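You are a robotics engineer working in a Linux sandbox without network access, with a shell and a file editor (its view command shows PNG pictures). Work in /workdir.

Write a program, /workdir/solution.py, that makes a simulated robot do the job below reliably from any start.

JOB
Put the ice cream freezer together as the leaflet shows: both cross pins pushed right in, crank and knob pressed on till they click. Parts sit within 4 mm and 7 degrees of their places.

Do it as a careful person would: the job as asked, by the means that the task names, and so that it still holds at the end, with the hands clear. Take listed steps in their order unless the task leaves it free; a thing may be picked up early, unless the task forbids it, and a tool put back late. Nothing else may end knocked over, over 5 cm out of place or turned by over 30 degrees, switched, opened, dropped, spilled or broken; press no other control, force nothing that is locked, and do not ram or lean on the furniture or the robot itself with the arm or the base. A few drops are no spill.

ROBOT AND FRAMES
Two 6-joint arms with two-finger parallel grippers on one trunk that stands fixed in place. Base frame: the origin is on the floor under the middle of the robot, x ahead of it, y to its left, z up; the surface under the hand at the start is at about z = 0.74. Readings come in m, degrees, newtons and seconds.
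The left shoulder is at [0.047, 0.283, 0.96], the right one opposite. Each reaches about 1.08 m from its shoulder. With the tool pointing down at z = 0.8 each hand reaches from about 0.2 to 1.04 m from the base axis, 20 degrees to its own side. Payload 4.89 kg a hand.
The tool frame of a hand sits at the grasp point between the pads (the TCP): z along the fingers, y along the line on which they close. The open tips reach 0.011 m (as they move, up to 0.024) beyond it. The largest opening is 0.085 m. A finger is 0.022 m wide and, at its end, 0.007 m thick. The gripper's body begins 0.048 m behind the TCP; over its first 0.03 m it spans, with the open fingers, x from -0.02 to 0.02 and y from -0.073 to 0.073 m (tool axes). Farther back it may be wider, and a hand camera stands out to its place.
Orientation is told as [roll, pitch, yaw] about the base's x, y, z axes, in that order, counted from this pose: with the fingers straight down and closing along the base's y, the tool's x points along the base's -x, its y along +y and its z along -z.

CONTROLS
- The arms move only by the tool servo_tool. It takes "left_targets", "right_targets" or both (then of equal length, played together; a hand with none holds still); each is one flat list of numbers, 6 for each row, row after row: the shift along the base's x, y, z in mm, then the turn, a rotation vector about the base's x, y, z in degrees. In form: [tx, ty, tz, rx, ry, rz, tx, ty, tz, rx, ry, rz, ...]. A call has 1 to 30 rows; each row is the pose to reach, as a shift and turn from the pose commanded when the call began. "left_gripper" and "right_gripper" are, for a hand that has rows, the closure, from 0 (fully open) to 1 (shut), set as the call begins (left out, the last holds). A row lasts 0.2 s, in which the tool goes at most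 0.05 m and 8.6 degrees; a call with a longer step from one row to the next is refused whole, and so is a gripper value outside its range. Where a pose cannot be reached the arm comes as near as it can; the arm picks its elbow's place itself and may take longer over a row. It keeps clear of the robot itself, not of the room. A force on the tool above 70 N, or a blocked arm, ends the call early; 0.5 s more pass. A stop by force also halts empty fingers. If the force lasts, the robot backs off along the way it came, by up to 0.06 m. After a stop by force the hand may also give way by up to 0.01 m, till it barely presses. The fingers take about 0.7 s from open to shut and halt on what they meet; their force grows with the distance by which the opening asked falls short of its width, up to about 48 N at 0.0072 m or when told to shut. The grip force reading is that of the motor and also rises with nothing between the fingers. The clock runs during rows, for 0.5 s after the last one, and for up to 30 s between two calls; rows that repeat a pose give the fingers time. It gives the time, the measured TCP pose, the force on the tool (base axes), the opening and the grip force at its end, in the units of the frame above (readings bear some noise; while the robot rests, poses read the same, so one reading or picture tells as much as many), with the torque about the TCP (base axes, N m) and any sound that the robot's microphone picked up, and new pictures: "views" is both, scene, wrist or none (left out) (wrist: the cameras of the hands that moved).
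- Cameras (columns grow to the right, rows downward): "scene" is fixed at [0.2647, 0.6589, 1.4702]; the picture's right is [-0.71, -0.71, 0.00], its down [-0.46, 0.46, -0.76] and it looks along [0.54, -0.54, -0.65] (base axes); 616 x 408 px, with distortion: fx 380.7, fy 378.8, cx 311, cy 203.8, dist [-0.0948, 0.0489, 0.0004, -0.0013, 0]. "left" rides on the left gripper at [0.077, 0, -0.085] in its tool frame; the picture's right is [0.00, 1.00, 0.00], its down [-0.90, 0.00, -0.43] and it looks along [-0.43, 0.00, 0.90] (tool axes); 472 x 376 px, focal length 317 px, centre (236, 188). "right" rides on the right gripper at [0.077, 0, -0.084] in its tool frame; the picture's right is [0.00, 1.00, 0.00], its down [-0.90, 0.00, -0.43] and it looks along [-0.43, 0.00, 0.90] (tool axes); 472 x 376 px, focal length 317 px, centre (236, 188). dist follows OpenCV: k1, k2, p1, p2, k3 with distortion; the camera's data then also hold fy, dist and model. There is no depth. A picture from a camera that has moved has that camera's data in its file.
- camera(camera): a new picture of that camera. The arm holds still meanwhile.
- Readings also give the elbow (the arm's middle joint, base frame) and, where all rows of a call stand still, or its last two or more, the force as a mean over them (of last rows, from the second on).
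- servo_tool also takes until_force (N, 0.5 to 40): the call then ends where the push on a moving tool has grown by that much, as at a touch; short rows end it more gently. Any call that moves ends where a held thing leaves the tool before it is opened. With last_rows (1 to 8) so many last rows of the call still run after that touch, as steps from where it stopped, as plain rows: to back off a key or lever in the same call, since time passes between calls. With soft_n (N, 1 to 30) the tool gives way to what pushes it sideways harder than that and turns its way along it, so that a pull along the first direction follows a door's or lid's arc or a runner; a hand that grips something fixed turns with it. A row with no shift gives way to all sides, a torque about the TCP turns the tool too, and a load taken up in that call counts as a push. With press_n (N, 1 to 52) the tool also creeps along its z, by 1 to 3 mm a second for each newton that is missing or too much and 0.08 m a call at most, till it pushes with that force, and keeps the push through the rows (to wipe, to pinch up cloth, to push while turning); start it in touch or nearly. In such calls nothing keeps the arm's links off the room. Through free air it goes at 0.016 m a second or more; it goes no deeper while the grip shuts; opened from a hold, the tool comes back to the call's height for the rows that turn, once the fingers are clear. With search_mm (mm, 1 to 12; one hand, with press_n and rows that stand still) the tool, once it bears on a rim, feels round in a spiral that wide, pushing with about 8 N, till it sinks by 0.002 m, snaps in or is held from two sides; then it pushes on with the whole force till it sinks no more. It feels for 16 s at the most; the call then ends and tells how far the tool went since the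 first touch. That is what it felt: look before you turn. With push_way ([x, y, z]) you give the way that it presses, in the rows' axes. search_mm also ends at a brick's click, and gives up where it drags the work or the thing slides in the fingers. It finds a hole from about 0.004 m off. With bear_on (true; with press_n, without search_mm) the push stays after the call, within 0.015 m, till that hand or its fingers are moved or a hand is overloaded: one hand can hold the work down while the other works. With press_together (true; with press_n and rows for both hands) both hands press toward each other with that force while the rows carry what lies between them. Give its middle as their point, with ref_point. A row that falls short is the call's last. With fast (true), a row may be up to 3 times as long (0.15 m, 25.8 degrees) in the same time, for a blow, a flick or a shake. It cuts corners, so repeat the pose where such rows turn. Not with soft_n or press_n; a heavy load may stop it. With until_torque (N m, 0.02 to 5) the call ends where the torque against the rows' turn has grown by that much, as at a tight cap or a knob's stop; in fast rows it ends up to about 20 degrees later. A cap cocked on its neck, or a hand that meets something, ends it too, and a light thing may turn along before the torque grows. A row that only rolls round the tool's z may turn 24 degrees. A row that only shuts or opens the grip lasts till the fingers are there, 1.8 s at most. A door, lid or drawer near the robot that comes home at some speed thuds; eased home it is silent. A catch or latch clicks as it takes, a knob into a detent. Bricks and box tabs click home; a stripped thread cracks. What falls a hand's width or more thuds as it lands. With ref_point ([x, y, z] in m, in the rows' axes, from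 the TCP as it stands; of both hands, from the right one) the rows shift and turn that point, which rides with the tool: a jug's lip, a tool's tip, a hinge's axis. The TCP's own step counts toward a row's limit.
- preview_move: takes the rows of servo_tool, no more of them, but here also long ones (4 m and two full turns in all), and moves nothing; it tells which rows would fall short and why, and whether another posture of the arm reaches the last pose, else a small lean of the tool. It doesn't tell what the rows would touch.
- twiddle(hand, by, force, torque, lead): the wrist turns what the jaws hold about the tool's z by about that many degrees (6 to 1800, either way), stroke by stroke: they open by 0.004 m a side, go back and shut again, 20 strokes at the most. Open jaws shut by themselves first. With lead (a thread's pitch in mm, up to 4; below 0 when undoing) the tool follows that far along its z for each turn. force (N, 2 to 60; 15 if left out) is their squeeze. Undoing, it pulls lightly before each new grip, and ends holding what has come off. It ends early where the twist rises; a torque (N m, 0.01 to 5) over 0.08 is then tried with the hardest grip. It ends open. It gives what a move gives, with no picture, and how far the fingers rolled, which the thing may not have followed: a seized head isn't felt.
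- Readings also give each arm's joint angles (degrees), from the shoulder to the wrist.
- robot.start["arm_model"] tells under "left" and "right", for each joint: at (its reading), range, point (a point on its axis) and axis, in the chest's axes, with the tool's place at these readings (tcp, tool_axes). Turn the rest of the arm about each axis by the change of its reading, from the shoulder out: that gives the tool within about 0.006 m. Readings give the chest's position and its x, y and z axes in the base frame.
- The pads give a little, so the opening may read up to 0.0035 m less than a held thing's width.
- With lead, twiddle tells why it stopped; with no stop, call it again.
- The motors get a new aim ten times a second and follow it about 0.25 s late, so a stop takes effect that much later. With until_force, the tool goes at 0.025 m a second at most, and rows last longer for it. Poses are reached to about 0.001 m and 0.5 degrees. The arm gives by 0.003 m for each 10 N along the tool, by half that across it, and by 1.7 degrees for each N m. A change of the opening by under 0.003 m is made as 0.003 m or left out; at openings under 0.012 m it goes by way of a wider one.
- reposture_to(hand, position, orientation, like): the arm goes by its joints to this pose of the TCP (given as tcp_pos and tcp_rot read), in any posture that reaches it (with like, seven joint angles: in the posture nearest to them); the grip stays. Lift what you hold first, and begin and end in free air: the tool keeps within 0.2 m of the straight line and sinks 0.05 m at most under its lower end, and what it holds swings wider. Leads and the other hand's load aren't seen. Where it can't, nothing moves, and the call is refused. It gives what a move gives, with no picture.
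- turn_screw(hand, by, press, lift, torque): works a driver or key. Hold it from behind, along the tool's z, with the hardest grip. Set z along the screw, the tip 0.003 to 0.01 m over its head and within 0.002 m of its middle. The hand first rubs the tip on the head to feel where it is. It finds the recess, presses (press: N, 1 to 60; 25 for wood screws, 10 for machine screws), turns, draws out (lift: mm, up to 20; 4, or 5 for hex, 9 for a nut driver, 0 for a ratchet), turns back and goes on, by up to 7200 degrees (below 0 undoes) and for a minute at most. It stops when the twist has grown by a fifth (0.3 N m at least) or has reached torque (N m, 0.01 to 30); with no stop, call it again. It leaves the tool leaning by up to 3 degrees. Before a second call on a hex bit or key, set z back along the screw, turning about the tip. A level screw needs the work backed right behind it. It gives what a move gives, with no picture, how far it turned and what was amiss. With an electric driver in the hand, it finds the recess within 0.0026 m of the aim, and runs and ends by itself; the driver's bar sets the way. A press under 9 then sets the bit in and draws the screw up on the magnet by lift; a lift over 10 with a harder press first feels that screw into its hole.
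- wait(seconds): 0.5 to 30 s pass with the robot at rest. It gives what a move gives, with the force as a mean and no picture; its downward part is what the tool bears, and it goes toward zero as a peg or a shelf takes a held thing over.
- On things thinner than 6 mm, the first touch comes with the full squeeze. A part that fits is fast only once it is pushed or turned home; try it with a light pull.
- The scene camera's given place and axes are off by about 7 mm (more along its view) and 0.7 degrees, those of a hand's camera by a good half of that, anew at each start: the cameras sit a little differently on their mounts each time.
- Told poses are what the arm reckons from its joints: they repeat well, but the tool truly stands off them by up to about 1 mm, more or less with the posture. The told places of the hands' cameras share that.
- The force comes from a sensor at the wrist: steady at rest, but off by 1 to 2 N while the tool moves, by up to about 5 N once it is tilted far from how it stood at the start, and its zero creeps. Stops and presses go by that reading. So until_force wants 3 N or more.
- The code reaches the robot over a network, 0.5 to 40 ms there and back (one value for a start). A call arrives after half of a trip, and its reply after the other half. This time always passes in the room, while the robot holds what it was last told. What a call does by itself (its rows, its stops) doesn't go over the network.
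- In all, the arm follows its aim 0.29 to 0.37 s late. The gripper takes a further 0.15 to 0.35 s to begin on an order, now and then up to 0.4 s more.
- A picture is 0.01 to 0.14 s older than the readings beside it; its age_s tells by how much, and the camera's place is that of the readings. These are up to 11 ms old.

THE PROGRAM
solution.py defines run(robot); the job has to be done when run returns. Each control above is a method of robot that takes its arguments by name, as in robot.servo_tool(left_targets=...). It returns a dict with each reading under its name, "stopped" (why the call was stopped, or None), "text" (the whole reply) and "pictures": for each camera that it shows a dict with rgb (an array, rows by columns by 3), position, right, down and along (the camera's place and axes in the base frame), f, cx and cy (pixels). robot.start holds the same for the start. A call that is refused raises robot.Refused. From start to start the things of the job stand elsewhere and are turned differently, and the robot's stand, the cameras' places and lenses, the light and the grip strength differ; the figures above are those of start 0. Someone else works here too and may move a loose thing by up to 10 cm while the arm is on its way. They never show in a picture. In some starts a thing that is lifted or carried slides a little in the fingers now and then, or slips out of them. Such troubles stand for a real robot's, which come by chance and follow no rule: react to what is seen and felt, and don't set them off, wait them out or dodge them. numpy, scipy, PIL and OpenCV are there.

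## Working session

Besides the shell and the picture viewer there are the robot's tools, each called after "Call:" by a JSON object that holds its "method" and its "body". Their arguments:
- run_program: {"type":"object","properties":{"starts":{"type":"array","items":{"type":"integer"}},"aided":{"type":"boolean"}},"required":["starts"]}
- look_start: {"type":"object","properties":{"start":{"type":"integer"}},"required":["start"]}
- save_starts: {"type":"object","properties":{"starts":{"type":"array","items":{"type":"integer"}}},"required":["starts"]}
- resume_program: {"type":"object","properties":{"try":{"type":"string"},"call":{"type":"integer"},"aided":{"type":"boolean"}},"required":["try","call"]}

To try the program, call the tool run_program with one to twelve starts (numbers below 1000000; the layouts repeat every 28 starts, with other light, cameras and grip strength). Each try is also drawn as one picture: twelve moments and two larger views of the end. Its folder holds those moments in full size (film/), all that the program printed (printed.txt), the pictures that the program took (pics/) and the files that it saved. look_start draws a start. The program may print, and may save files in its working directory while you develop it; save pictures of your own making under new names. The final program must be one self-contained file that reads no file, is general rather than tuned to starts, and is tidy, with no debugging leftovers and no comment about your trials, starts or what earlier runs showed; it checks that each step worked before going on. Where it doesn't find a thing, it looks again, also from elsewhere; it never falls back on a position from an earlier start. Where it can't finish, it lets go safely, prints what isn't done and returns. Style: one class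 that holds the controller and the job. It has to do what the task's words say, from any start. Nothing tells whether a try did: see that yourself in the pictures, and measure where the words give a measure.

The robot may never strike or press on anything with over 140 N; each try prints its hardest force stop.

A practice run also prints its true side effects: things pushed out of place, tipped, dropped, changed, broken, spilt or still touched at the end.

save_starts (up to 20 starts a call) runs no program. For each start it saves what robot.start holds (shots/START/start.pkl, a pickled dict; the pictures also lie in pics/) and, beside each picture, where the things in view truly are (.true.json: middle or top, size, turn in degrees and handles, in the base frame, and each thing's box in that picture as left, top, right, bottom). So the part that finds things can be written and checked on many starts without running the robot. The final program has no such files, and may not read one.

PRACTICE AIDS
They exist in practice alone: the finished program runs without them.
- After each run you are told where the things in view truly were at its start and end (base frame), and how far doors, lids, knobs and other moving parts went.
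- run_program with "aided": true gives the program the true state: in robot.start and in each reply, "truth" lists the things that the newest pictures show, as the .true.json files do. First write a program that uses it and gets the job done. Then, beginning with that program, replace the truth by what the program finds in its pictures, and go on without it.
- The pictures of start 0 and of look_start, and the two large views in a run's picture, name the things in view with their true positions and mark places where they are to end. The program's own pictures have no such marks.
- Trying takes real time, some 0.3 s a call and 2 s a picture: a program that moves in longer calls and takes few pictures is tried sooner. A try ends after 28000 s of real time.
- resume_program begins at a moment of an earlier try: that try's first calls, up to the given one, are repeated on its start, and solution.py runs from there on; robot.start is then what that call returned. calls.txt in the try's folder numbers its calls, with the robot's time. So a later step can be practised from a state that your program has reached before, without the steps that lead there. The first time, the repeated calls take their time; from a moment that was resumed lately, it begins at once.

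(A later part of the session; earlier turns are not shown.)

```bash
cd /workdir; echo ---104; awk '/===== install crank/{f=1} f' runs/043_start104/log.txt | cut -c1-190 | head -120
```

```text
---104
281 ===== install crank call 281 cpu 88.86
281 SKEW -5 knob
281 plan crank 1 11.46 right <818 -229 769 lean30 yaw3> <807 -282 771 lean60 yaw-90>
   [282] r9 g0.00 p 787.9 -233.1 1116.5 r 2 -30 3 F -1 2 0 w85.1  
   [283] r5 u12 g0.00 p 787.5 -232.5 921.1 r 2 -30 3 F -1 1 1 w85.1  
284 track crank 0.82 1.00 [-0.7 -0.3 0.9 -0.0 0.3 0.2] | err [1.9 -1.1 0.7] y-86 t87 z738
   [285] r1 g0.51 p 787.5 -232.5 921.1 r 2 -30 3 F -1 1 0 w41.6  
   [286] r3 u12 g0.51 p 787.4 -233.1 821.5 r 2 -30 3 F -1 1 1 w41.6  
287 track crank 0.79 1.00 [-0.4 0.2 -0.1 0.0 0.1 0.8] | err [2.5 -0.9 0.6] y-86 t87 z738
287 track crank 0.81 2.00 [0.2 -0.1 0.0 -0.0 0.1 -0.5] | err [2.1 -1.0 0.6] y-86 t87 z738
   [288] r5 u5 p 817.4 -229.5 769.7 r 2 -29 4 F -1 1 0 w41.6  
   [289] r4 g1.00 p 817.4 -229.6 769.7 r 2 -29 4 F -1 1 0 w25.9  
289 closed 25.90 25.40
290 gripped 0.81 [0.2 -0.1 -0.2 -0.3 0.7 0.2]
   [291] r5  p 817.4 -229.5 800.0 r 2 -29 4 F -1 1 -0 w25.9  
292 load crank 0.78 | err [1.4 -1.4 -0.4] y-86 t87 z768
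   [293] r21  p 807.3 -282.1 801.6 r -0 60 -90 F 0 1 2 w25.9  
294 load crank 0.79 | err [0.0 -1.5 0.2] y-179 t2 z769
   [295] r3 u4 p 807.4 -281.5 772.2 r -0 60 -90 F -0 1 3 w25.9 TOUCH 
295 set [0.1 0.2 0.7 0.1 -0.0 0.2]
   [296] r4 g0.51 p 807.3 -281.4 772.2 r -0 60 -90 F -0 1 3 w41.3  
   [297] r5  p 807.6 -333.2 803.2 r -0 60 -90 F -0 2 2 w41.3  
298 track crank 0.79 1.00 [0.2 -0.0 -0.0 0.1 -0.1 0.3] | err [0.2 -2.1 0.4] y-179 t0 z740
298 plan crank 0 0.77 right <807 -265 773 lean0 yaw0> <760 11 955 lean0 yaw85>
   [299] r20 g0.00 p 807.0 -264.6 979.9 r 0 0 0 F 1 -1 -0 w85.1  
   [300] r2 u12 g0.00 p 806.8 -265.5 933.3 r 0 0 0 F 0 -0 1 w85.1  
301 track crank 0.79 1.00 [-0.7 1.2 -0.0 -0.1 0.1 0.4] | err [-0.5 -0.8 0.5] y-179 t0 z740
   [302] r1 g0.44 p 807.0 -264.5 933.5 r 0 0 1 F 1 -0 1 w47.4  
   [303] r3 u12 g0.44 p 806.1 -263.4 833.5 r 0 0 1 F 0 0 1 w47.4  
304 track crank 0.79 1.00 [0.2 -0.8 -0.0 -0.1 -0.1 -0.4] | err [-0.3 -1.7 0.4] y-179 t0 z740
304 track crank 0.79 2.00 [-0.1 0.0 -0.0 -0.0 -0.0 0.0] | err [-0.4 -1.6 0.3] y-179 t0 z740
   [305] r6 u5 p 807.1 -264.4 773.1 r 0 0 1 F 0 0 1 w47.4  
   [306] r4 g1.00 p 807.1 -264.6 773.2 r -0 0 0 F 1 -0 0 w25.6  
306 closed 25.60 25.40
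307 gripped 0.62 [0.1 -0.3 0.0 -0.0 -0.3 -0.1]
   [308] r5  p 806.9 -264.6 803.6 r -0 0 0 F 0 -0 -1 w25.6  
309 load crank 0.59 | err [-0.7 -1.7 -1.0] y-180 t0 z770
   [310] r21  p 806.5 -262.5 1001.5 r -0 -0 1 F 1 -0 -0 w0.0  the held thing left the tool {'heard': 'thud'}
   [311] r4  p 806.7 -262.4 1042.0 r -0 -0 1 F 0 0 -0 w0.0  
311 !!!! RuntimeError('the crank slipped out')
   [312] r9 g0.00 p 662.7 -35.1 1086.7 r 0 -0 25 F 0 -0 0 w85.1  
   [314] r12 g0.00 p 778.8 -95.4 1086.5 r 0 -0 100 F -0 0 -0 w85.1  
315 track tub 0.94 1.57 [0.9 -0.2 -0.1 -0.1 -0.2 -0.0] | err [-0.3 -1.0 -0.8] y-90 t0 z740
315 plan crank 0 0.85 right <807 -265 773 lean0 yaw0> <760 11 955 lean0 yaw85>
   [316] r15 g0.00 p 806.4 -264.7 1086.5 r -0 0 0 F 0 0 -0 w85.1  
   [317] r4 u12 g0.00 p 806.5 -264.8 933.7 r -0 0 0 F 0 0 0 w85.1  
318 track crank 0.19 1.00 [-1.4 -0.3 0.1 0.1 0.1 5.5] | err [24.6 3.4 4.3] y1 t172 z729
   [319] r7 g0.00 p 667.7 -264.7 1007.1 r -0 -0 0 F 1 1 0 w85.1  
   [321] r12 g0.00 p 746.7 -368.3 1007.8 r 0 0 75 F -0 1 0 w85.1  
322 seek crank 0.34 <716 -271 740 lean0 yaw178>
322 track crank 0.13 2.00 [-1.4 -4.8 0.1 0.1 0.1 -3.2] | err [24.6 3.4 4.3] y1 t172 z729
   [323] r14 g0.00 p 600.2 -450.1 1079.8 r 0 -10 0 F 0 0 -0 w85.1  
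   [325] r5 g0.00 p 580.1 -269.8 1079.8 r -0 -15 20 F -0 0 0 w85.1  
   [326] r1 u12 g0.00 p 580.0 -270.0 1040.4 r 0 -15 20 F 0 0 0 w85.1  
   [328] r7 g0.00 p 599.6 -79.9 1079.9 r -0 -10 0 F -0 0 -0 w85.1  
   [330] r13 g0.00 p 760.1 -19.7 1049.9 r 0 -0 -70 F -0 0 0 w85.1  
   [332] r22 g0.00 p 780.0 -450.3 1050.4 r -0 0 75 F -0 0 0 w85.1  
   [334] r14 g0.00 p 420.2 -599.7 1120.4 r 0 -0 -0 F 1 0 0 w85.1  
   [335] l8 g0.00 p 600.1 449.7 1079.6 r 0 -10 -0 F -1 -0 1 w84.8  
   [337] l5 g0.00 p 580.3 270.2 1080.4 r 0 -15 -20 F -1 0 0 w84.8  
   [338] l1 u12 g0.00 p 580.1 270.2 1039.6 r 0 -15 -20 F -1 -0 0 w84.8  
   [340] l7 g0.00 p 599.7 79.6 1079.4 r 0 -10 0 F -1 0 0 w84.8  
   [342] l13 g0.00 p 760.1 20.5 1049.8 r -0 0 70 F 1 -1 0 w84.8  
   [344] l22 g0.00 p 780.0 450.5 1050.2 r -0 -0 -75 F -0 -1 0 w84.8  
345 seek crank 0.46 <716 -271 741 lean0 yaw18>
   [346] l19 g0.00 p 700.4 350.0 1100.2 r 0 -10 30 F 0 -0 0 w84.8  
   [348] l13 g0.00 p 750.0 100.2 1080.1 r -0 -5 -40 F -0 -0 0 w84.8  
   [350] l11 g0.00 p 549.5 -0.3 1120.5 r 0 -15 20 F -0 0 1 w84.8  
   [352] l14 g0.00 p 800.5 300.1 1119.3 r 0 0 110 F 0 -1 0 w84.8  
   [353] l2 u12 g0.00 p 800.3 300.0 1040.4 r 0 0 110 F 0 -1 1 w84.8  
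   [355] l25 g0.00 p 649.9 600.2 1100.8 r 0 -5 -40 F -0 -1 1 w84.8  
   [357] l8 g0.00 p 419.7 600.2 1119.8 r -0 0 -0 F 1 -1 0 w84.8  
   [358] r11 g0.00 p 699.4 -350.1 1099.6 r -0 -10 -30 F 0 1 0 w85.1  
   [360] r13 g0.00 p 750.0 -100.0 1080.2 r -0 -5 40 F 0 1 0 w85.1  
   [362] r11 g0.00 p 549.6 -0.5 1119.7 r 0 -15 -20 F -0 0 0 w85.1  
   [364] r14 g0.00 p 800.1 -300.2 1119.8 r 0 0 -110 F -0 1 0 w85.1  
   [365] r2 u12 g0.00 p 799.9 -300.2 1040.3 r 0 0 -110 F 0 0 1 w85.1  
   [367] r25 g0.00 p 650.2 -600.3 1100.1 r -0 -5 40 F 0 1 0 w85.1  
368 seek crank 0.43 <717 -271 741 lean0 yaw169>
368 !!!! LookupError('the crank is nowhere in sight')
   [369] r4 u12 p 649.3 -600.2 1149.5 r -0 -5 40 F -0 0 0 w85.1  
   [370] r8 g0.00 p 419.7 -599.9 1119.9 r 0 0 0 F 0 0 1 w85.1  
```

```bash
cd /workdir; echo ---106; awk '/===== install can/{f=1} f' runs/043_start106/log.txt | cut -c1-260 | head -75
```

```text
---106
44 ===== install can call 44 cpu 61.76
44 plan can 0 -0.22 right <678 178 844 lean0 yaw72> <752 20 858 lean0 yaw44>
   [45] r14 g0.00 p 677.5 177.2 1003.8 r -0 -0 72 F -0 -1 -0 w84.9  
46 track can 0.95 1.00 [-0.3 -0.7 0.3 0.0 -0.0 3.9] | err [-0.4 -0.1 0.0] y-156 t0 z740
   [47] r1 g0.00 p 677.4 176.6 1003.9 r -0 -0 76 F 0 -0 -1 w84.9  
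   [48] r3 u12 g0.00 p 677.4 176.2 903.9 r -0 -0 76 F -1 -0 -0 w84.9  
49 track can 0.04 1.00 [-2.7 1.0 -0.1 -0.2 0.1 -2.1] | err [-29.4 -50.1 0.0] y-156 t0 z740
   [50] r12 g0.00 p 580.3 131.9 1007.2 r 0 -0 25 F 1 -0 -0 w84.9  
   [52] r12 g0.00 p 696.0 71.6 1006.8 r -0 0 100 F -0 -0 -0 w84.9  
53 seek can 0.83 <707 228 856 lean0 yaw174>
53 plan can 1 19.66 left <707 226 834 lean30 yaw69> <672 353 781 lean61 yaw-144>
   [54] r21 g0.00 p 419.7 -600.3 1119.9 r 0 0 0 F -0 -0 -0 w84.9  
   [55] l11 g0.00 p 695.9 198.9 1120.6 r -0 -30 69 F -0 1 -1 w85.1  
   [56] l3 u12 g0.00 p 695.9 197.5 985.6 r -0 -30 69 F -1 1 -0 w85.1  
57 track can 0.95 0.82 [-0.7 -0.1 -0.2 -0.3 0.4 3.0] | err [-0.5 0.8 -0.2] y-156 t0 z740
   [58] l1 g0.00 p 696.8 197.6 986.4 r 0 -30 72 F -0 1 -0 w85.1  
   [59] l3 u12 g0.00 p 696.8 197.2 886.6 r 0 -30 72 F -1 0 0 w85.1  
60 track can 0.98 1.00 [0.3 0.2 -0.1 0.5 -0.1 -2.4] | err [-0.0 1.5 -0.3] y-156 t0 z740
60 track can 0.98 1.83 [-0.1 -0.0 -0.0 -0.0 -0.0 -0.4] | err [-0.1 1.5 -0.3] y-156 t0 z740
   [61] l6 u5 p 706.6 226.6 834.2 r 0 -30 70 F -0 1 -0 w85.1  
   [62] l4 g1.00 p 706.5 226.5 834.4 r 0 -30 70 F -0 0 0 w78.0  
62 closed 78.00 78.00
63 gripped 0.95 [-0.2 -0.4 0.1 0.3 -0.1 0.7]
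   [64] l5  p 706.2 226.7 864.5 r 0 -30 70 F -0 1 -2 w78.0  
65 load can 0.45 0.95 [1.3 0.1 -26.8 0.4 0.2 0.5] | err [0.3 1.3 0.5] y-154 t0 z743
   [66] l27  p 714.4 292.1 873.9 r -18 36 -87 F 1 2 -1 w78.0  
   [67] l8  p 667.5 320.9 854.8 r -28 54 -135 F 1 2 -1 w78.0  {'left hand out of reach, approached as far as the arm can': "row 7 (row 7: the arm would meet the robot's body; short by 0.003 m and 2.0 degrees)"}
67 !!!! RuntimeError('the arm fell short')
   [68] l24  p 717.4 275.0 909.1 r -5 -11 26 F -0 -1 -2 w78.0  
   [69] l7  p 706.5 226.0 911.8 r -0 -30 69 F 0 1 -2 w78.0  
   [70] l1 u12 p 706.5 225.8 890.7 r -0 -30 68 F -0 0 -1 w78.0  
71 load can 0.98 | err [-0.3 0.6 -0.5] y-155 t0 z770
   [72] l3 u4 p 706.2 226.9 861.0 r -0 -30 69 F 0 1 -0 w78.0 TOUCH 
72 set [-0.0 0.3 0.2 0.1 0.1 0.1]
   [73] l4 g0.00 p 706.2 226.9 861.0 r -0 -30 69 F -0 0 -0 w85.1  
   [74] l6  p 694.8 198.7 913.1 r -0 -30 68 F -0 0 -1 w85.1  
75 track can 0.99 1.00 [-0.2 1.1 -0.4 0.4 0.0 -1.5] | err [-0.4 0.6 -0.4] y-155 t0 z740
   [76] l20 g0.00 p 655.5 65.1 1087.4 r -0 0 -25 F -0 0 0 w85.1  
   [78] l12 g0.00 p 683.4 -62.9 1086.9 r 0 -0 50 F -0 0 0 w85.1  
79 track tub 0.86 2.01 [0.1 -0.3 -0.6 -0.2 -0.0 0.3] | err [0.4 0.9 -0.7] y-90 t0 z740
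79 plan can 1 19.56 left <706 228 834 lean30 yaw68> <672 353 781 lean61 yaw-144>
   [80] l6 g0.00 p 694.6 199.2 1088.2 r 0 -30 68 F -0 0 -0 w85.1  
   [81] l3 u12 g0.00 p 694.4 198.9 985.6 r 0 -30 68 F 0 0 -0 w85.1  
82 track can 0.97 0.83 [-0.1 -0.3 0.2 -0.4 0.1 0.5] | err [-0.6 -0.2 -0.2] y-155 t0 z740
   [83] l1 g0.00 p 694.5 198.9 985.8 r 0 -30 68 F -0 1 0 w85.1  
   [84] l3 u12 g0.00 p 694.4 199.0 885.8 r 0 -30 68 F 0 1 0 w85.1  
85 track can 0.98 1.00 [0.1 0.2 -0.1 0.5 -0.1 -1.8] | err [-0.3 0.5 -0.3] y-155 t0 z740
85 track can 0.98 1.83 [-0.0 0.0 -0.0 -0.0 0.0 0.1] | err [-0.3 0.5 -0.3] y-155 t0 z740
   [86] l6 u5 p 706.0 227.3 834.4 r 0 -30 67 F -0 0 -0 w85.1  
   [87] l4 g1.00 p 705.9 227.3 834.6 r 0 -30 66 F -0 0 0 w77.5  
87 closed 77.50 78.00
88 gripped 0.98 [-0.3 -0.4 0.2 0.3 -0.2 2.0]
   [89] l5  p 706.1 227.6 863.7 r 0 -30 66 F -0 1 -2 w77.5  
90 load can 0.98 | err [-0.5 0.6 0.1] y-155 t0 z769
   [91] l25  p 707.0 314.6 863.3 r -19 35 -87 F 1 2 -1 w77.5  
   [92] l8  p 678.4 343.2 851.2 r -29 52 -135 F 1 2 -1 w77.5  {'left hand out of reach, approached as far as the arm can': "row 7 (row 7: the arm would meet the robot's body; short by 0.004 m and 4.0 degrees)"}
92 !!!! RuntimeError('the arm fell short')
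   [93] l25  p 710.4 265.1 882.9 r -5 -14 29 F -0 -0 -2 w77.5  
   [94] l6  p 705.6 228.3 884.8 r 0 -30 64 F 0 1 -0 w68.3  
   [95] l1 u12 p 705.6 228.2 884.4 r 0 -30 64 F -0 0 -0 w38.0  the held thing left the tool 
   [96] l4  p 705.6 228.2 923.9 r 0 -30 64 F -0 0 -0 w0.0  
   [97] l19 g0.00 p 655.5 65.4 1087.0 r 0 0 -25 F -0 -0 0 w85.1  
   [99] l12 g0.00 p 683.7 -62.9 1086.8 r 0 -0 50 F 0 -0 -0 w85.1  
100 track tub 0.87 2.01 [-0.2 -0.2 0.1 0.0 -0.0 0.0] | err [0.2 0.6 -0.6] y-90 t0 z740
100 plan can 1 19.22 left <705 227 833 lean60 yaw51> <727 440 782 lean41 yaw-106>
   [101] l9 g0.00 p 672.6 173.5 1086.7 r 0 -57 51 F 0 1 -0 w85.1  {'left hand out of reach, approached as far as the arm can': "row 9 (row 9: the arm would meet the robot's body; short by 0.013 m and 3.0 degrees)"}
101 !!!! RuntimeError('the arm fell short')
   [102] l16 g0.00 p 655.0 64.8 1086.7 r 0 -0 -25 F -0 -0 -0 w85.1  
   [104] l12 g0.00 p 684.0 -62.7 1086.6 r 0 -0 50 F 0 0 -0 w85.1  
105 track tub 0.86 2.01 [0.2 0.8 -0.7 0.1 0.0 0.1] | err [0.5 1.0 -1.2] y-90 t0 z740
105 plan can 1 19.64 left <705 227 773 lean60 yaw-129> <727 500 782 lean41 yaw74>
   [106] l23 g0.00 p 674.2 149.1 1086.8 r -0 51 -102 F 0 1 -1 w85.1  
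   [107] l4  p 672.3 178.3 1087.0 r -0 58 -123 F 1 1 -0 w85.1  {'left hand out of reach, approached as far as the arm can': "row 4 (row 4: the arm would meet the robot's body; short by 0.008 m and 6.0 degrees)"}
107 !!!! RuntimeError('the arm fell short')
   [108] l19 g0.00 p 655.4 65.5 1085.9 r -0 -0 -25 F 0 -0 0 w85.1  
```

```bash
cd /workdir; echo ---108; awk '/===== install knob/{f=1} f' runs/043_start108/log.txt | cut -c1-220 | head -90
```

```text
---108
303 ===== install knob call 303 cpu 94.65
303 plan knob 1 9.00 right <759 -437 766 lean45 yaw42> <739 -380 787 lean40 yaw-30>
   [304] r12 g0.00 p 727.5 -465.7 1014.8 r 0 -45 42 F 0 -0 0 w85.1  
   [305] r3 u12 g0.00 p 727.4 -465.1 908.8 r -0 -45 42 F -0 0 0 w85.1  
306 track knob 0.90 1.00 [-1.6 -0.3 0.2 -0.1 0.1 0.3] | err [-1.0 0.8 1.1] y42 t84 z737
   [307] r1 g0.44 p 726.8 -465.7 908.5 r -0 -45 42 F -0 0 0 w48.3  
   [308] r3 u12 g0.44 p 726.2 -465.8 809.1 r -0 -45 42 F 1 0 0 w48.3  
309 track knob 0.80 1.00 [-0.9 -1.4 -0.1 0.0 -0.0 -0.4] | err [-2.0 -0.5 1.0] y42 t84 z737
309 track knob 0.87 1.98 [1.2 1.5 -0.3 0.1 -0.1 0.4] | err [-0.7 1.0 0.6] y42 t84 z737
   [310] r5 u5 p 757.9 -437.4 765.7 r -0 -45 42 F -0 -0 0 w48.3  
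   [311] r4 g1.00 p 757.8 -437.4 765.7 r 0 -45 42 F -0 0 0 w28.0  
311 closed 28.00 28.00
312 gripped 0.67 [-0.3 -0.6 -0.4 0.0 -0.1 -0.5]
   [313] r5  p 757.6 -437.4 795.3 r 0 -45 42 F 0 0 -1 w28.0  
314 load knob 0.75 | err [-0.9 0.4 0.0] y46 t84 z766
   [315] r18  p 739.1 -380.1 816.2 r 0 40 -30 F -0 0 1 w28.0  
316 load knob 0.91 | err [-0.1 0.9 2.0] y-30 t1 z768
   [317] r3 u4 p 739.4 -380.6 787.8 r 0 40 -30 F -0 1 1 w28.0 TOUCH 
317 set [0.2 -0.1 1.8 0.1 -0.1 -0.1]
   [318] r4 g0.44 p 739.4 -380.6 787.8 r 0 40 -30 F -0 0 0 w48.3  
   [319] r6  p 772.0 -400.1 834.1 r 0 40 -30 F 0 0 1 w48.3  
320 track knob 0.92 1.00 [0.4 0.5 0.1 -0.0 -0.0 0.4] | err [0.4 0.5 0.6] y-30 t0 z740
320 plan knob 0 -0.25 right <730 -374 791 lean0 yaw-15> <737 -5 982 lean0 yaw17>
   [321] r11 g0.00 p 730.0 -374.3 950.8 r 0 -0 -15 F 1 1 0 w85.1  
322 track knob 0.94 1.00 [-0.7 -0.1 -0.1 0.0 0.0 -0.2] | err [-0.3 0.4 0.5] y-30 t0 z740
   [323] r1 g0.44 p 730.0 -374.3 950.7 r 0 -0 -15 F 1 1 0 w48.3  
   [324] r3 u12 g0.44 p 730.0 -374.5 850.6 r 0 -0 -15 F 1 1 0 w48.3  
325 track knob 0.97 1.00 [-0.5 0.6 0.1 -0.0 -0.0 -2.6] | err [-0.8 1.0 0.6] y-30 t0 z740
325 track knob 0.94 2.01 [0.1 -0.2 -0.1 -0.0 0.0 -1.0] | err [-0.7 0.9 0.5] y-30 t0 z740
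   [326] r6 u5 p 729.3 -373.9 790.5 r 0 -0 -18 F 0 0 0 w48.3  
   [327] r4 g1.00 p 729.3 -373.9 790.6 r 0 -0 -18 F 0 1 0 w27.2  
327 closed 27.20 28.00
328 gripped 0.96 [-0.1 -0.1 0.2 -0.0 0.0 -2.0]
   [329] r5  p 729.5 -374.0 820.2 r 0 -0 -18 F 1 0 -0 w27.2  
330 load knob 0.95 | err [-1.8 0.4 0.6] y-30 t0 z770
   [331] r22  p 736.1 -5.1 1033.3 r -0 0 19 F 1 0 0 w0.0  the held thing left the tool {'heard': 'thud'}
   [332] r4  p 736.1 -5.6 1073.3 r 0 0 18 F 0 1 -0 w0.0  {'heard': 'thud'}
332 !!!! RuntimeError('the knob slipped out')
   [333] r5 g0.00 p 636.9 14.1 1086.1 r 0 0 25 F 1 1 -0 w85.1  
   [335] r13 g0.00 p 752.9 -46.5 1086.3 r 0 0 100 F 0 1 0 w85.1  
336 track tub 0.95 1.65 [0.6 0.5 -0.3 0.1 -0.1 -0.1] | err [0.6 0.1 -1.0] y-89 t0 z740
337 track tub 0.95 0.91 [-0.1 -0.1 0.4 0.0 0.1 -0.0] | err [0.7 -0.0 -0.6] y-89 t0 z740
337 seated knob 0.32 1.00 -0.09 | err [196.2 209.7 941.1] y-19 t86 z-6
   [338] r14 g0.00 p 684.2 -30.5 1164.2 r -0 0 25 F 1 1 0 w85.1  
   [340] r13 g0.00 p 754.0 -102.1 1143.3 r 0 -15 100 F 1 1 1 w85.1  
341 track tub 0.89 1.79 [0.0 0.0 -0.2 0.1 -0.1 0.1] | err [0.5 -0.2 -0.8] y-89 t0 z740
341 seated knob 0.46 2.00 -0.08 | err [196.5 210.0 940.7] y-19 t86 z-6
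341 track crank 0.90 1.30 [0.1 -0.2 -0.1 0.0 -0.0 0.4] | err [-0.3 -0.9 -0.4] y-88 t0 z923
341 align crank 0.84
341 ===== inspect call 341 cpu 98.96
   [342] r17 g0.00 p 419.9 -599.8 1120.1 r -0 0 0 F 0 0 1 w85.1  
   [343] l16 g0.00 p 494.5 60.1 1059.4 r -0 -20 0 F -1 1 0 w85.1  
344 track tub 0.96 0.76 [0.0 0.6 0.6 0.0 0.1 0.2] | err [0.8 0.2 -0.2] y-89 t0 z740
344 seated pin 1 0.96 0.73 1.51 | err [-1.5 -1.2 0.1] y-88 t3 z896
344 seated pin 2 0.95 0.73 1.38 | err [-0.1 0.3 -0.2] y-89 t2 z896
```

```bash
cd /workdir; cat src/b_models.py | sed -n 1,135p; cat src/d_plan.py
```

```text
# ---------------------------------------------------------------- models

RED, BRASS, BEECH, OAK, WALNUT, PAPER, GREY, STEEL, BLACK = range(9)


def lathe(material, profile, sides=32, phase=0.0, at=np.eye(4)):
    """A solid of revolution from a counter-clockwise (radius, height) outline."""
    angles = (np.arange(sides) + phase) * 360 / sides
    corners = np.array([[r * cos(a), r * sin(a), z] for r, z in profile for a in angles])
    faces = [(i + j, i + (j + 1) % sides, i + sides + (j + 1) % sides, i + sides + j)
             for i in range(0, len(corners) - sides, sides) for j in range(sides)]
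    return apply(at, corners / 1000)[np.array(faces)], material


def box(material, x, y, z, at=np.eye(4)):
    corners = np.array(list(product(sorted(x), sorted(y), sorted(z))))
    faces = [(0, 1, 3, 2), (4, 6, 7, 5), (0, 4, 5, 1), (2, 3, 7, 6), (0, 2, 6, 4), (1, 5, 7, 3)]
    return apply(at, corners / 1000)[np.array(faces)], material


def twice(*solids):
    """The solids and their copies half a turn round."""
    return list(solids) + [(faces * [-1, -1, 1], material) for faces, material in solids]


def make_shape(solids, rests=(np.eye(4),), period=360, anchor=(0, 0, 0), spacing=0.002):
    """Edge and surface samples of a model.

    rests: the ways it can lie on a table. period: the turn about z after which
    it looks the same, 0 if round. anchor: a spot in its main material.
    """
    faces = np.concatenate([f for f, _ in solids])
    materials = np.concatenate([[m] * len(f) for f, m in solids])
    normals = unit(np.cross(faces[:, 2] - faces[:, 0], faces[:, 3] - faces[:, 1]))
    shared, edges, surface = {}, [], []
    for i, face in enumerate(faces):
        sides = np.roll(face, -1, 0) - face
        lengths = np.linalg.norm(sides, axis=1)
        for start, side, length in zip(face, sides, lengths):
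            key = tuple(sorted(map(tuple, np.round([start, start + side], 6))))
            if length > 1e-6 and shared.setdefault(key, i) != i:
                n = max(1, int(length / spacing))
                edges += [(*(start + side * (k + 0.5) / n), *(side / n), i, shared[key]) for k in range(n)]
        n, m = np.ceil(np.maximum(lengths[:2], lengths[2:]) / (2.5 * spacing)).astype(int)
        for u, v in product((np.arange(n) + 0.5) / n, (np.arange(m) + 0.5) / m):
            surface.append((*(np.array([1 - u, u, u, 1 - u]) * [1 - v, 1 - v, v, v] @ face), i))
    edges, surface = np.array(edges), np.array(surface)
    between, on_face = edges[:, 6:].astype(int), surface[:, 3].astype(int)
    sharp = np.prod(normals[between], axis=1).sum(1) < 0.85
    corners = np.unique(faces.reshape(-1, 3).round(6), axis=0)
    cloud = np.vstack([edges[sharp, :3], surface[:, :3]])
    cloud = cloud[np.unique((cloud / (1.5 * spacing)).round(), axis=0, return_index=True)[1]]
    middle = (corners.min(0) + corners.max(0)) / 2
    return SimpleNamespace(
        solids=solids, faces=faces, normals=normals, corners=corners, cloud=cloud, middle=middle,
        radius=np.linalg.norm(corners - middle, axis=1).max(),
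        edge=edges[:, :3], along=edges[:, 3:6], between=between, sharp=sharp,
        skin=surface[:, :3], skin_normal=normals[on_face], skin_material=materials[on_face],
        rests=[shifted(rest, -UP * apply(rest, corners)[:, 2].min()) for rest in rests],
        period=period, anchor=np.array(anchor) / 1000, material=solids[0][1], sights={})


def tub_solids():
    def wall(z):
        return 77.7 + 11.4 * z / 135.2

    def band(material, low, high):
        outline = [(wall(low), low), (wall(low) + 0.7, low), (wall(high) + 0.7, high), (wall(high), high)]
        return lathe(material, outline, 16, 0.5)

    staves = [(0, 0), (wall(0), 0), (wall(135.2), 135.2), (wall(135.2) - 10, 135.2), (wall(14) - 10, 14), (0, 14)]
    return [lathe(OAK, staves, 16, 0.5), lathe(STEEL, [(46, 14), (46, 25), (42.5, 25), (42.5, 14)]),
            band(STEEL, 20.6, 34.6), band(STEEL, 101.6, 114.7)] + twice(
        box(STEEL, (77, 99.3), (-20.5, 20.5), (136, 158)), box(STEEL, (99.3, 104), (-20.5, 20.5), (150, 176)),
        box(STEEL, (77, 99.3), (13, 20.5), (158, 176)), box(STEEL, (77, 99.3), (-20.5, -13), (158, 176)),
        box(STEEL, (84.7, 91.7), (20.45, 20.55), (162.8, 169.8)),
        box(STEEL, (84.7, 91.7), (-20.55, -20.45), (162.8, 169.8)),
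        box(STEEL, (88, 92.4), (-12, 12), (102, 136)))


def dasher_solids():
    return [lathe(STEEL, [(28.8, 0), (34, 0), (34, 4.5), (28.8, 4.5), (28.8, 0)]),
            lathe(STEEL, [(4.9, 4.5), (4.9, 179), (3.4, 182), (0, 182)], 24),
            box(STEEL, (-28.8, 28.8), (-4.9, 4.9), (0, 4.5)), box(STEEL, (-13, 13), (-3, 3), (68, 79))] + twice(
        box(STEEL, (13, 15.5), (-6.4, 6.4), (60, 84)), box(STEEL, (31, 33.5), (-6.4, 6.4), (60, 84)),
        box(STEEL, (15.5, 31), (4.2, 6.4), (60, 84)), box(STEEL, (15.5, 31), (-6.4, -4.2), (60, 84)))


@lru_cache(None)
def shape_of(kind):
    upright, lying, inverted = np.eye(4), turn(x=90), turn(x=180)
    if kind == 'tub':
        return make_shape(tub_solids(), period=180, anchor=(0, 0, 100), spacing=0.0025)
    if kind == 'can':
        return make_shape([lathe(GREY, [(39, 116), (36, 116), (36, 4), (0, 4)], 48),
                           lathe(STEEL, [(0, 0), (39, 0), (39, 116), (38.9, 116)], 48)],
                          (upright, lying, inverted), 0, (0, 0, 70))
    if kind == 'dasher':
        return make_shape(dasher_solids(), [upright, turn(x=90.4) @ turn(z=90)]
                          + [turn(x=99.5) @ turn(z=roll) for roll in range(-28, 29, 14)], 180, (0, 0, 70))
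    if kind == 'paddle':
        return make_shape([box(BEECH, (-7, 7), (-3, 3), (0, 100))], (lying, turn(y=90), upright), 180, (0, 0, 50))
    if kind == 'paddle ends':
        return make_shape([box(BEECH, (-6.7, 6.7), (-2.7, 2.7), z) for z in ((0, 0.5), (99.5, 100))], spacing=0.001)
    if kind == 'lid':
        outline = [(0, 0), (42.5, 0), (42.5, 12.5), (14.8, 12.5), (14.8, 32), (7.2, 32), (5.3, 30), (5.3, 12)]
        return make_shape([lathe(STEEL, outline, 48)], (upright, inverted), 0, (0, 0, 12))
    if kind == 'frame':
        hub = lathe(RED, [(0, 0), (23.9, 0), (23.9, 24), (7.4, 24), (5.3, 22), (5.3, 1)])
        return make_shape([hub] + twice(box(RED, (21.4, 99), (-10.7, 10.7), (0, 15.5)),
                                        box(RED, (84.4, 91.9), (-10.75, 10.75), (4.3, 11.7))),
                          (upright, inverted, turn(y=7.7) @ lying), 180, (0, 0, 16))
    if kind == 'pin':
        return make_shape([lathe(BRASS, [(0, -20), (9, -20), (9, 0), (0, 0)], 8, 0.5),
                           lathe(STEEL, [(2.7, 0), (2.7, 34.6), (0.9, 38), (0, 38)], 16)],
                          (lying, upright), 45, (0, 0, -10))
    if kind == 'crank':
        hub = [(5.2, 15), (5.2, 1.5), (6.7, 0), (12.7, 0), (12.7, 20), (8, 24), (0, 24)]
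        return make_shape([lathe(RED, hub), box(RED, (11.2, 56.7), (-6, 6), (0.2, 8.6)),
                           lathe(RED, [(0, 0), (11, 0), (11, 9), (0, 9)], 24, at=mm(x=66)),
                           lathe(STEEL, [(3.8, 9), (3.8, 33), (0, 33)], 16, at=mm(x=66))],
                          (upright, turn(y=1.5) @ lying, turn(y=1.5) @ turn(x=-90)), anchor=(0, 0, 10))
    if kind == 'knob':
        outline = [(4.2, 15), (4.2, 1.2), (5.4, 0), (11.2, 0), (11.2, 24.5), (14, 33.7), (12.3, 41), (5.6, 45), (0, 45)]
        return make_shape([lathe(BEECH, outline, 24)], (turn(x=84.8), upright), 0, (0, 0, 25))
    if kind == 'holder':
        return make_shape([box(WALNUT, (-29.5, 29.5), (-50, 50), (0, 14))]
                          + twice(box(WALNUT, (-12.6, 12.6), (19.5, 36.5), (14, 35.5))), period=180, anchor=(0, 0, 14))
    if kind == 'leaflet':
        # It faces the robot, give or take 60 degrees.
        return make_shape([box(PAPER, (-210, 210), (0, 3), (0, 305), turn(x=-30))],
                          [turn(z=-150)], 120, (0, 25, 43), 0.005)
    raise KeyError(kind)


# ---------------------------------------------------------------- arm, hand and grasps

UPPER_ARM, FOREARM = 0.425, 0.392
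ROOMY = 0.025


def posture(hand, tools):
    """The arm's posture for one or many tool poses, elbow up."""
    side, across, ahead = SIDE[hand], tools[..., :3, 0], tools[..., :3, 2]
    base = np.array([0.06, 0.42 * side, 0.96])
    wrist = tools[..., :3, 3] - 0.242 * ahead - base
    heading = np.arctan2(wrist[..., 1], wrist[..., 0]) + side * np.arcsin(
        np.minimum(1, 0.134 / np.hypot(wrist[..., 0], wrist[..., 1])))
    outward = np.stack([np.cos(heading), np.sin(heading), 0 * heading], -1)
    normal = np.cross(UP, outward)
    link = unit(np.cross(ahead, normal))
    joint = wrist - 0.1 * link
    return SimpleNamespace(
        base=base, outward=outward, wrist=base + wrist, joint=base + joint,
        forearm_end=base + joint + 0.134 * side * normal,
        span=np.hypot((joint * outward).sum(-1), joint[..., 2]), swing=abs((ahead * normal).sum(-1)),
        roll=side * np.degrees(np.arctan2((np.cross(link, across) * ahead).sum(-1), -(link * across).sum(-1))))


def strain(hand, tools):
    """A cost for awkward postures; infinite where the arm does not get there."""
    arm = posture(hand, tools)
    lean = np.degrees(np.arccos(np.clip(-tools[..., 2, 2], -1, 1)))
    cost = (lean / 30) ** 2 + 2 * ramp(arm.span, 0.78, 0.806) ** 2 + (arm.roll / 150) ** 2
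    return np.where((arm.span < 0.806) & (arm.span > 0.3) & (abs(arm.roll) < 165) & (arm.swing < 0.9), cost, np.inf)


def within_reach(hand, tool):
    """The pose, drawn toward the shoulder as far as the arm needs."""
    for _ in range(40):
        arm = posture(hand, tool)
        if arm.span < 0.81:
            break
        tool = shifted(tool, -arm.outward * (arm.span - 0.809))
    return tool


@lru_cache(None)
def hand_hull(opening_mm):
    """The hand's boxes as arrays, with their corners."""
    boxes = hand_boxes(opening_mm)
    spans = np.array([b[:3] for b in boxes]) / 1000
    frames = np.array([inverse(b[3] @ pose(span.mean(1))) for b, span in zip(boxes, spans)])
    corners = np.vstack([apply(b[3], list(product(*span))) for b, span in zip(boxes, spans)])
    return frames[:, :3, :3].reshape(-1, 3), frames[:, :3, 3].ravel(), np.ptp(spans, axis=2).ravel() / 2, corners


def hand_clearance(tool, opening, cloud):
    """The distance from the hand to the nearest point of the cloud, ROOMY at most."""
    axes, offsets, halves, corners = hand_hull(round(opening * 1000))
    local = (cloud - tool[:3, 3]) @ tool[:3, :3]
    local = local[((local > corners.min(0) - ROOMY) & (local < corners.max(0) + ROOMY)).all(1)]
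    outside = np.maximum(abs(local @ axes.T + offsets) - halves, 0).reshape(-1, 3)
    return np.sqrt(np.einsum('ij,ij->i', outside, outside).min(initial=ROOMY ** 2))


def arm_clearance(hand, tool, cloud):
    """The same for the wrist and the forearm, with the table."""
    arm = posture(hand, tool)
    along = unit(arm.forearm_end - arm.base)
    run = (arm.span ** 2 + UPPER_ARM ** 2 - FOREARM ** 2) / (2 * arm.span)
    elbow = arm.base + run * along + np.sqrt(max(0, UPPER_ARM ** 2 - run ** 2)) * unit(UP - along[2] * along)
    chain = np.array([apply(tool, [0, 0, -0.19]), arm.wrist, arm.joint, arm.forearm_end, elbow])
    radius = 0.075
    nearest = min(ROOMY, chain[:, 2].min() - radius - TABLE)
    cloud = cloud[cloud[:, 2] > chain[:, 2].min() - radius - ROOMY]
    for start, link, thickness in zip(chain, np.diff(chain, axis=0), (0.06, radius, radius, 0.06)):
        offsets = cloud - start
        offsets -= np.clip(offsets @ link / (link @ link), 0, 1)[:, None] * link
        nearest = min(nearest, np.linalg.norm(offsets, axis=1).min(initial=1) - thickness)
    return nearest


def headroom(tools, opening):
    """The height of the hand's lowest corner over the table."""
    return (tools[..., 2, :3] @ hand_hull(round(opening * 1000))[3].T).min(-1) + tools[..., 2, 3] - TABLE


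def grip_site(centre, axes, width, leans=range(-60, 61, 15), depths=(7,), at=np.eye(4), slack=22, cost=0.0, final=True):
    """Grasps on a spot of a part (mm): from above, closing at these azimuths, leaning about the closing line.

    slack is the extra opening on the way in; final says whether the part can be fitted with them.
    """
    return [SimpleNamespace(
        pose=at @ mm(*centre) @ turn(z=axis - 90) @ turn(y=lean) @ DOWN @ mm(z=depth - 1000 * fingertip(width / 1000)),
        width=width / 1000, opening=min(MAX_OPENING, (width + slack) / 1000), pivot=(at @ mm(*centre))[:3, 3],
        cost=cost + 0.3 * rank, final=final, fits=None)
        for axis, lean, (rank, depth) in product(axes, leans, enumerate(depths))]


@lru_cache(None)
def grasps_of(kind):
    round_about, ends, sides = range(0, 360, 15), (0, 180), (90, 270)
    every_lean, steep = range(-180, 180, 10), range(-50, 51, 10)
    if kind == 'tub':
        return [grasp for stave in range(16) if stave % 8
                for grasp in grip_site((0, 0, 0), ends, 10, range(-30, 31, 10), (14,), slack=30,
                                       at=turn(z=22.5 * stave) @ mm(81.2, 0, 120) @ turn(y=4.8))]
    if kind == 'can':
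        flat = [lean for lean in range(-120, 121, 15) if abs(lean) > 40]
        return (grip_site((0, 0, 100), round_about, 78, range(-40, 41, 10), (10,))
                + grip_site((0, 0, 85), round_about, 78, flat, (10,), final=False)
                + grip_site((0, 0, -25), round_about, 78, range(-60, 61, 15), (10,), turn(x=180), final=False))
    if kind == 'dasher':
        flat = [side * lean for lean in range(40, 151, 15) for side in (1, -1)]
        return (grip_site((0, 0, 160), round_about, 9.8, (*steep, -60, 60), (9,), slack=30)
                + [grasp for z, width, cost in ((125, 9.8, 1), (105, 9.8, 1), (32, 9.8, 1.5), (2.3, 68, 4)) for grasp in
                   grip_site((0, 0, z), round_about, width, flat, (9,), slack=30, cost=cost, final=False)])
    if kind == 'paddle':
        by_an_end = []
        for end, side, lean, axis in product((mm(z=100), turn(x=180)), ends, (30, 40, 50, 60), ends):
            by_a_face = (0, 1.4 - 11 * cos(lean), -9 - 11 * sin(lean))
            for spot, depth, cost in (((0, 0, -7), 6, 0), (by_a_face, 0, 2)):
                by_an_end += grip_site(spot, [axis], 14, [lean * cos(axis)], [depth], end @ turn(z=side), 16, cost)
        return by_an_end + [grasp for face, z, lean in product((90, -90), (15, 50, 85), range(-45, 46, 15))
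                            for grasp in grip_site((0, 0, 11 * abs(sin(lean)) - 1.6), ends, 14, [lean], [0],
                                                   mm(z=z) @ turn(x=face), slack=16, cost=2, final=False)]
    if kind == 'lid':
        return grip_site((0, 0, 25), round_about, 29.6, steep, (7, 3))
    if kind == 'frame':
        return (grip_site((0, 0, 15), (90, 270), 47.8, steep, (8, 4))
                + grip_site((0, 0, 15), (60, 75, 105, 120, 240, 255, 285, 300), 47.8, steep, (8, 4), cost=0.4)
                + [grasp for x in (-50, 50) for grasp in
                   grip_site((x, 0, 9), sides, 21.4, steep, (5,), cost=1, final=False)])
    if kind == 'pin':
        return ([grasp for rank, z in enumerate((-13, -16)) for grasp in
                 grip_site((0, 0, z), range(0, 360, 45), 16.6, every_lean, (5.5, 2), slack=18, cost=0.3 * rank)]
                + grip_site((0, 9, 0), sides, 58, every_lean, (5.5, 3), turn(x=90), slack=14, cost=2, final=False))
    if kind == 'crank':
        return (grip_site((0, 0, 13), sides, 25.4, steep, (8, 4))
                + grip_site((0, 0, 13), (60, 75, 105, 120, 240, 255, 285, 300), 25.4, steep, (8, 4), cost=0.5)
                + [grasp for rank, z in enumerate((21.5, 23.5)) for grasp in
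                   grip_site((0, 0, z), ends, 25.4, [a for a in every_lean if 30 <= abs(a) <= 110], (7.5, 4.5),
                             slack=16, cost=0.3 * rank, final=False)]
                + [grasp for side in (90, -90) for grasp in
                   grip_site((33, 0, 0), sides, 8.4, steep, (5,), mm(z=4.4) @ turn(x=side), cost=1, final=False)])
    if kind == 'knob':
        return (grip_site((0, 0, 33.7), round_about, 28, range(-20, 21, 10), (7, 4), slack=20)
                + grip_site((0, 0, 33.7), round_about, 28, [a for a in range(-90, 91, 10) if abs(a) > 20], (7, 4),
                            slack=20, final=False)
                + grip_site((0, 22.5, 0), sides, 45, every_lean, (6,), turn(x=90), slack=14, cost=2, final=False))
    raise KeyError(kind)


def suits(grasp, shape):
    """Whether the hand gets to this grasp and closes on it without touching the part elsewhere."""
    if grasp.fits is None:
        grasp.fits = (hand_clearance(grasp.pose, grasp.width + 0.004, shape.cloud) > 0
                      and all(hand_clearance(grasp.pose @ mm(z=-back), grasp.opening, shape.cloud) > 0.002
                              for back in (0, 15, 30)))
    return grasp.fits


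def line(start, end, step=0.03, angle=7.0):
    change = difference(end, start)
    count = int(max(gap(end, start) / [1000 * step, angle])) + 1
    return [stepped(start, change * k / count) for k in range(1, count + 1)]


def sweep(hand, start, end, pivot, step):
    """Poses that take the pivot (tool frame) straight across, turning the way round that the wrist allows."""
    spin = Rotation.from_matrix(end[:3, :3] @ start[:3, :3].T)
    _, _, z, w = spin.as_quat()
    short = (2 * np.degrees(np.arctan2(z, w)) + 180) % 360 - 180
    lean = Rotation.from_matrix(turn(z=-short)[:3, :3] @ spin.as_matrix()).as_rotvec(degrees=True)
    a, b = apply(start, pivot), apply(end, pivot)
    for yaw in (short, short - np.copysign(360, short)):
        count = int(max(np.linalg.norm(b - a) / step, np.hypot(yaw, np.linalg.norm(lean)) / 7)) + 1
        poses = []
        for t in np.arange(1, count + 1) / count:
            rotation = (turn(z=yaw * t) @ turn(*lean * t) @ start)[:3, :3]
            poses.append(within_reach(hand, pose(a + (b - a) * t - rotation @ pivot, rotation)))
        arm = posture(hand, np.array([start] + poses))
        if abs(np.diff(arm.roll)).max() < 45 and abs(arm.roll[1:]).max() < 173 and arm.swing.max() < 0.94:
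            return poses
    return None
```

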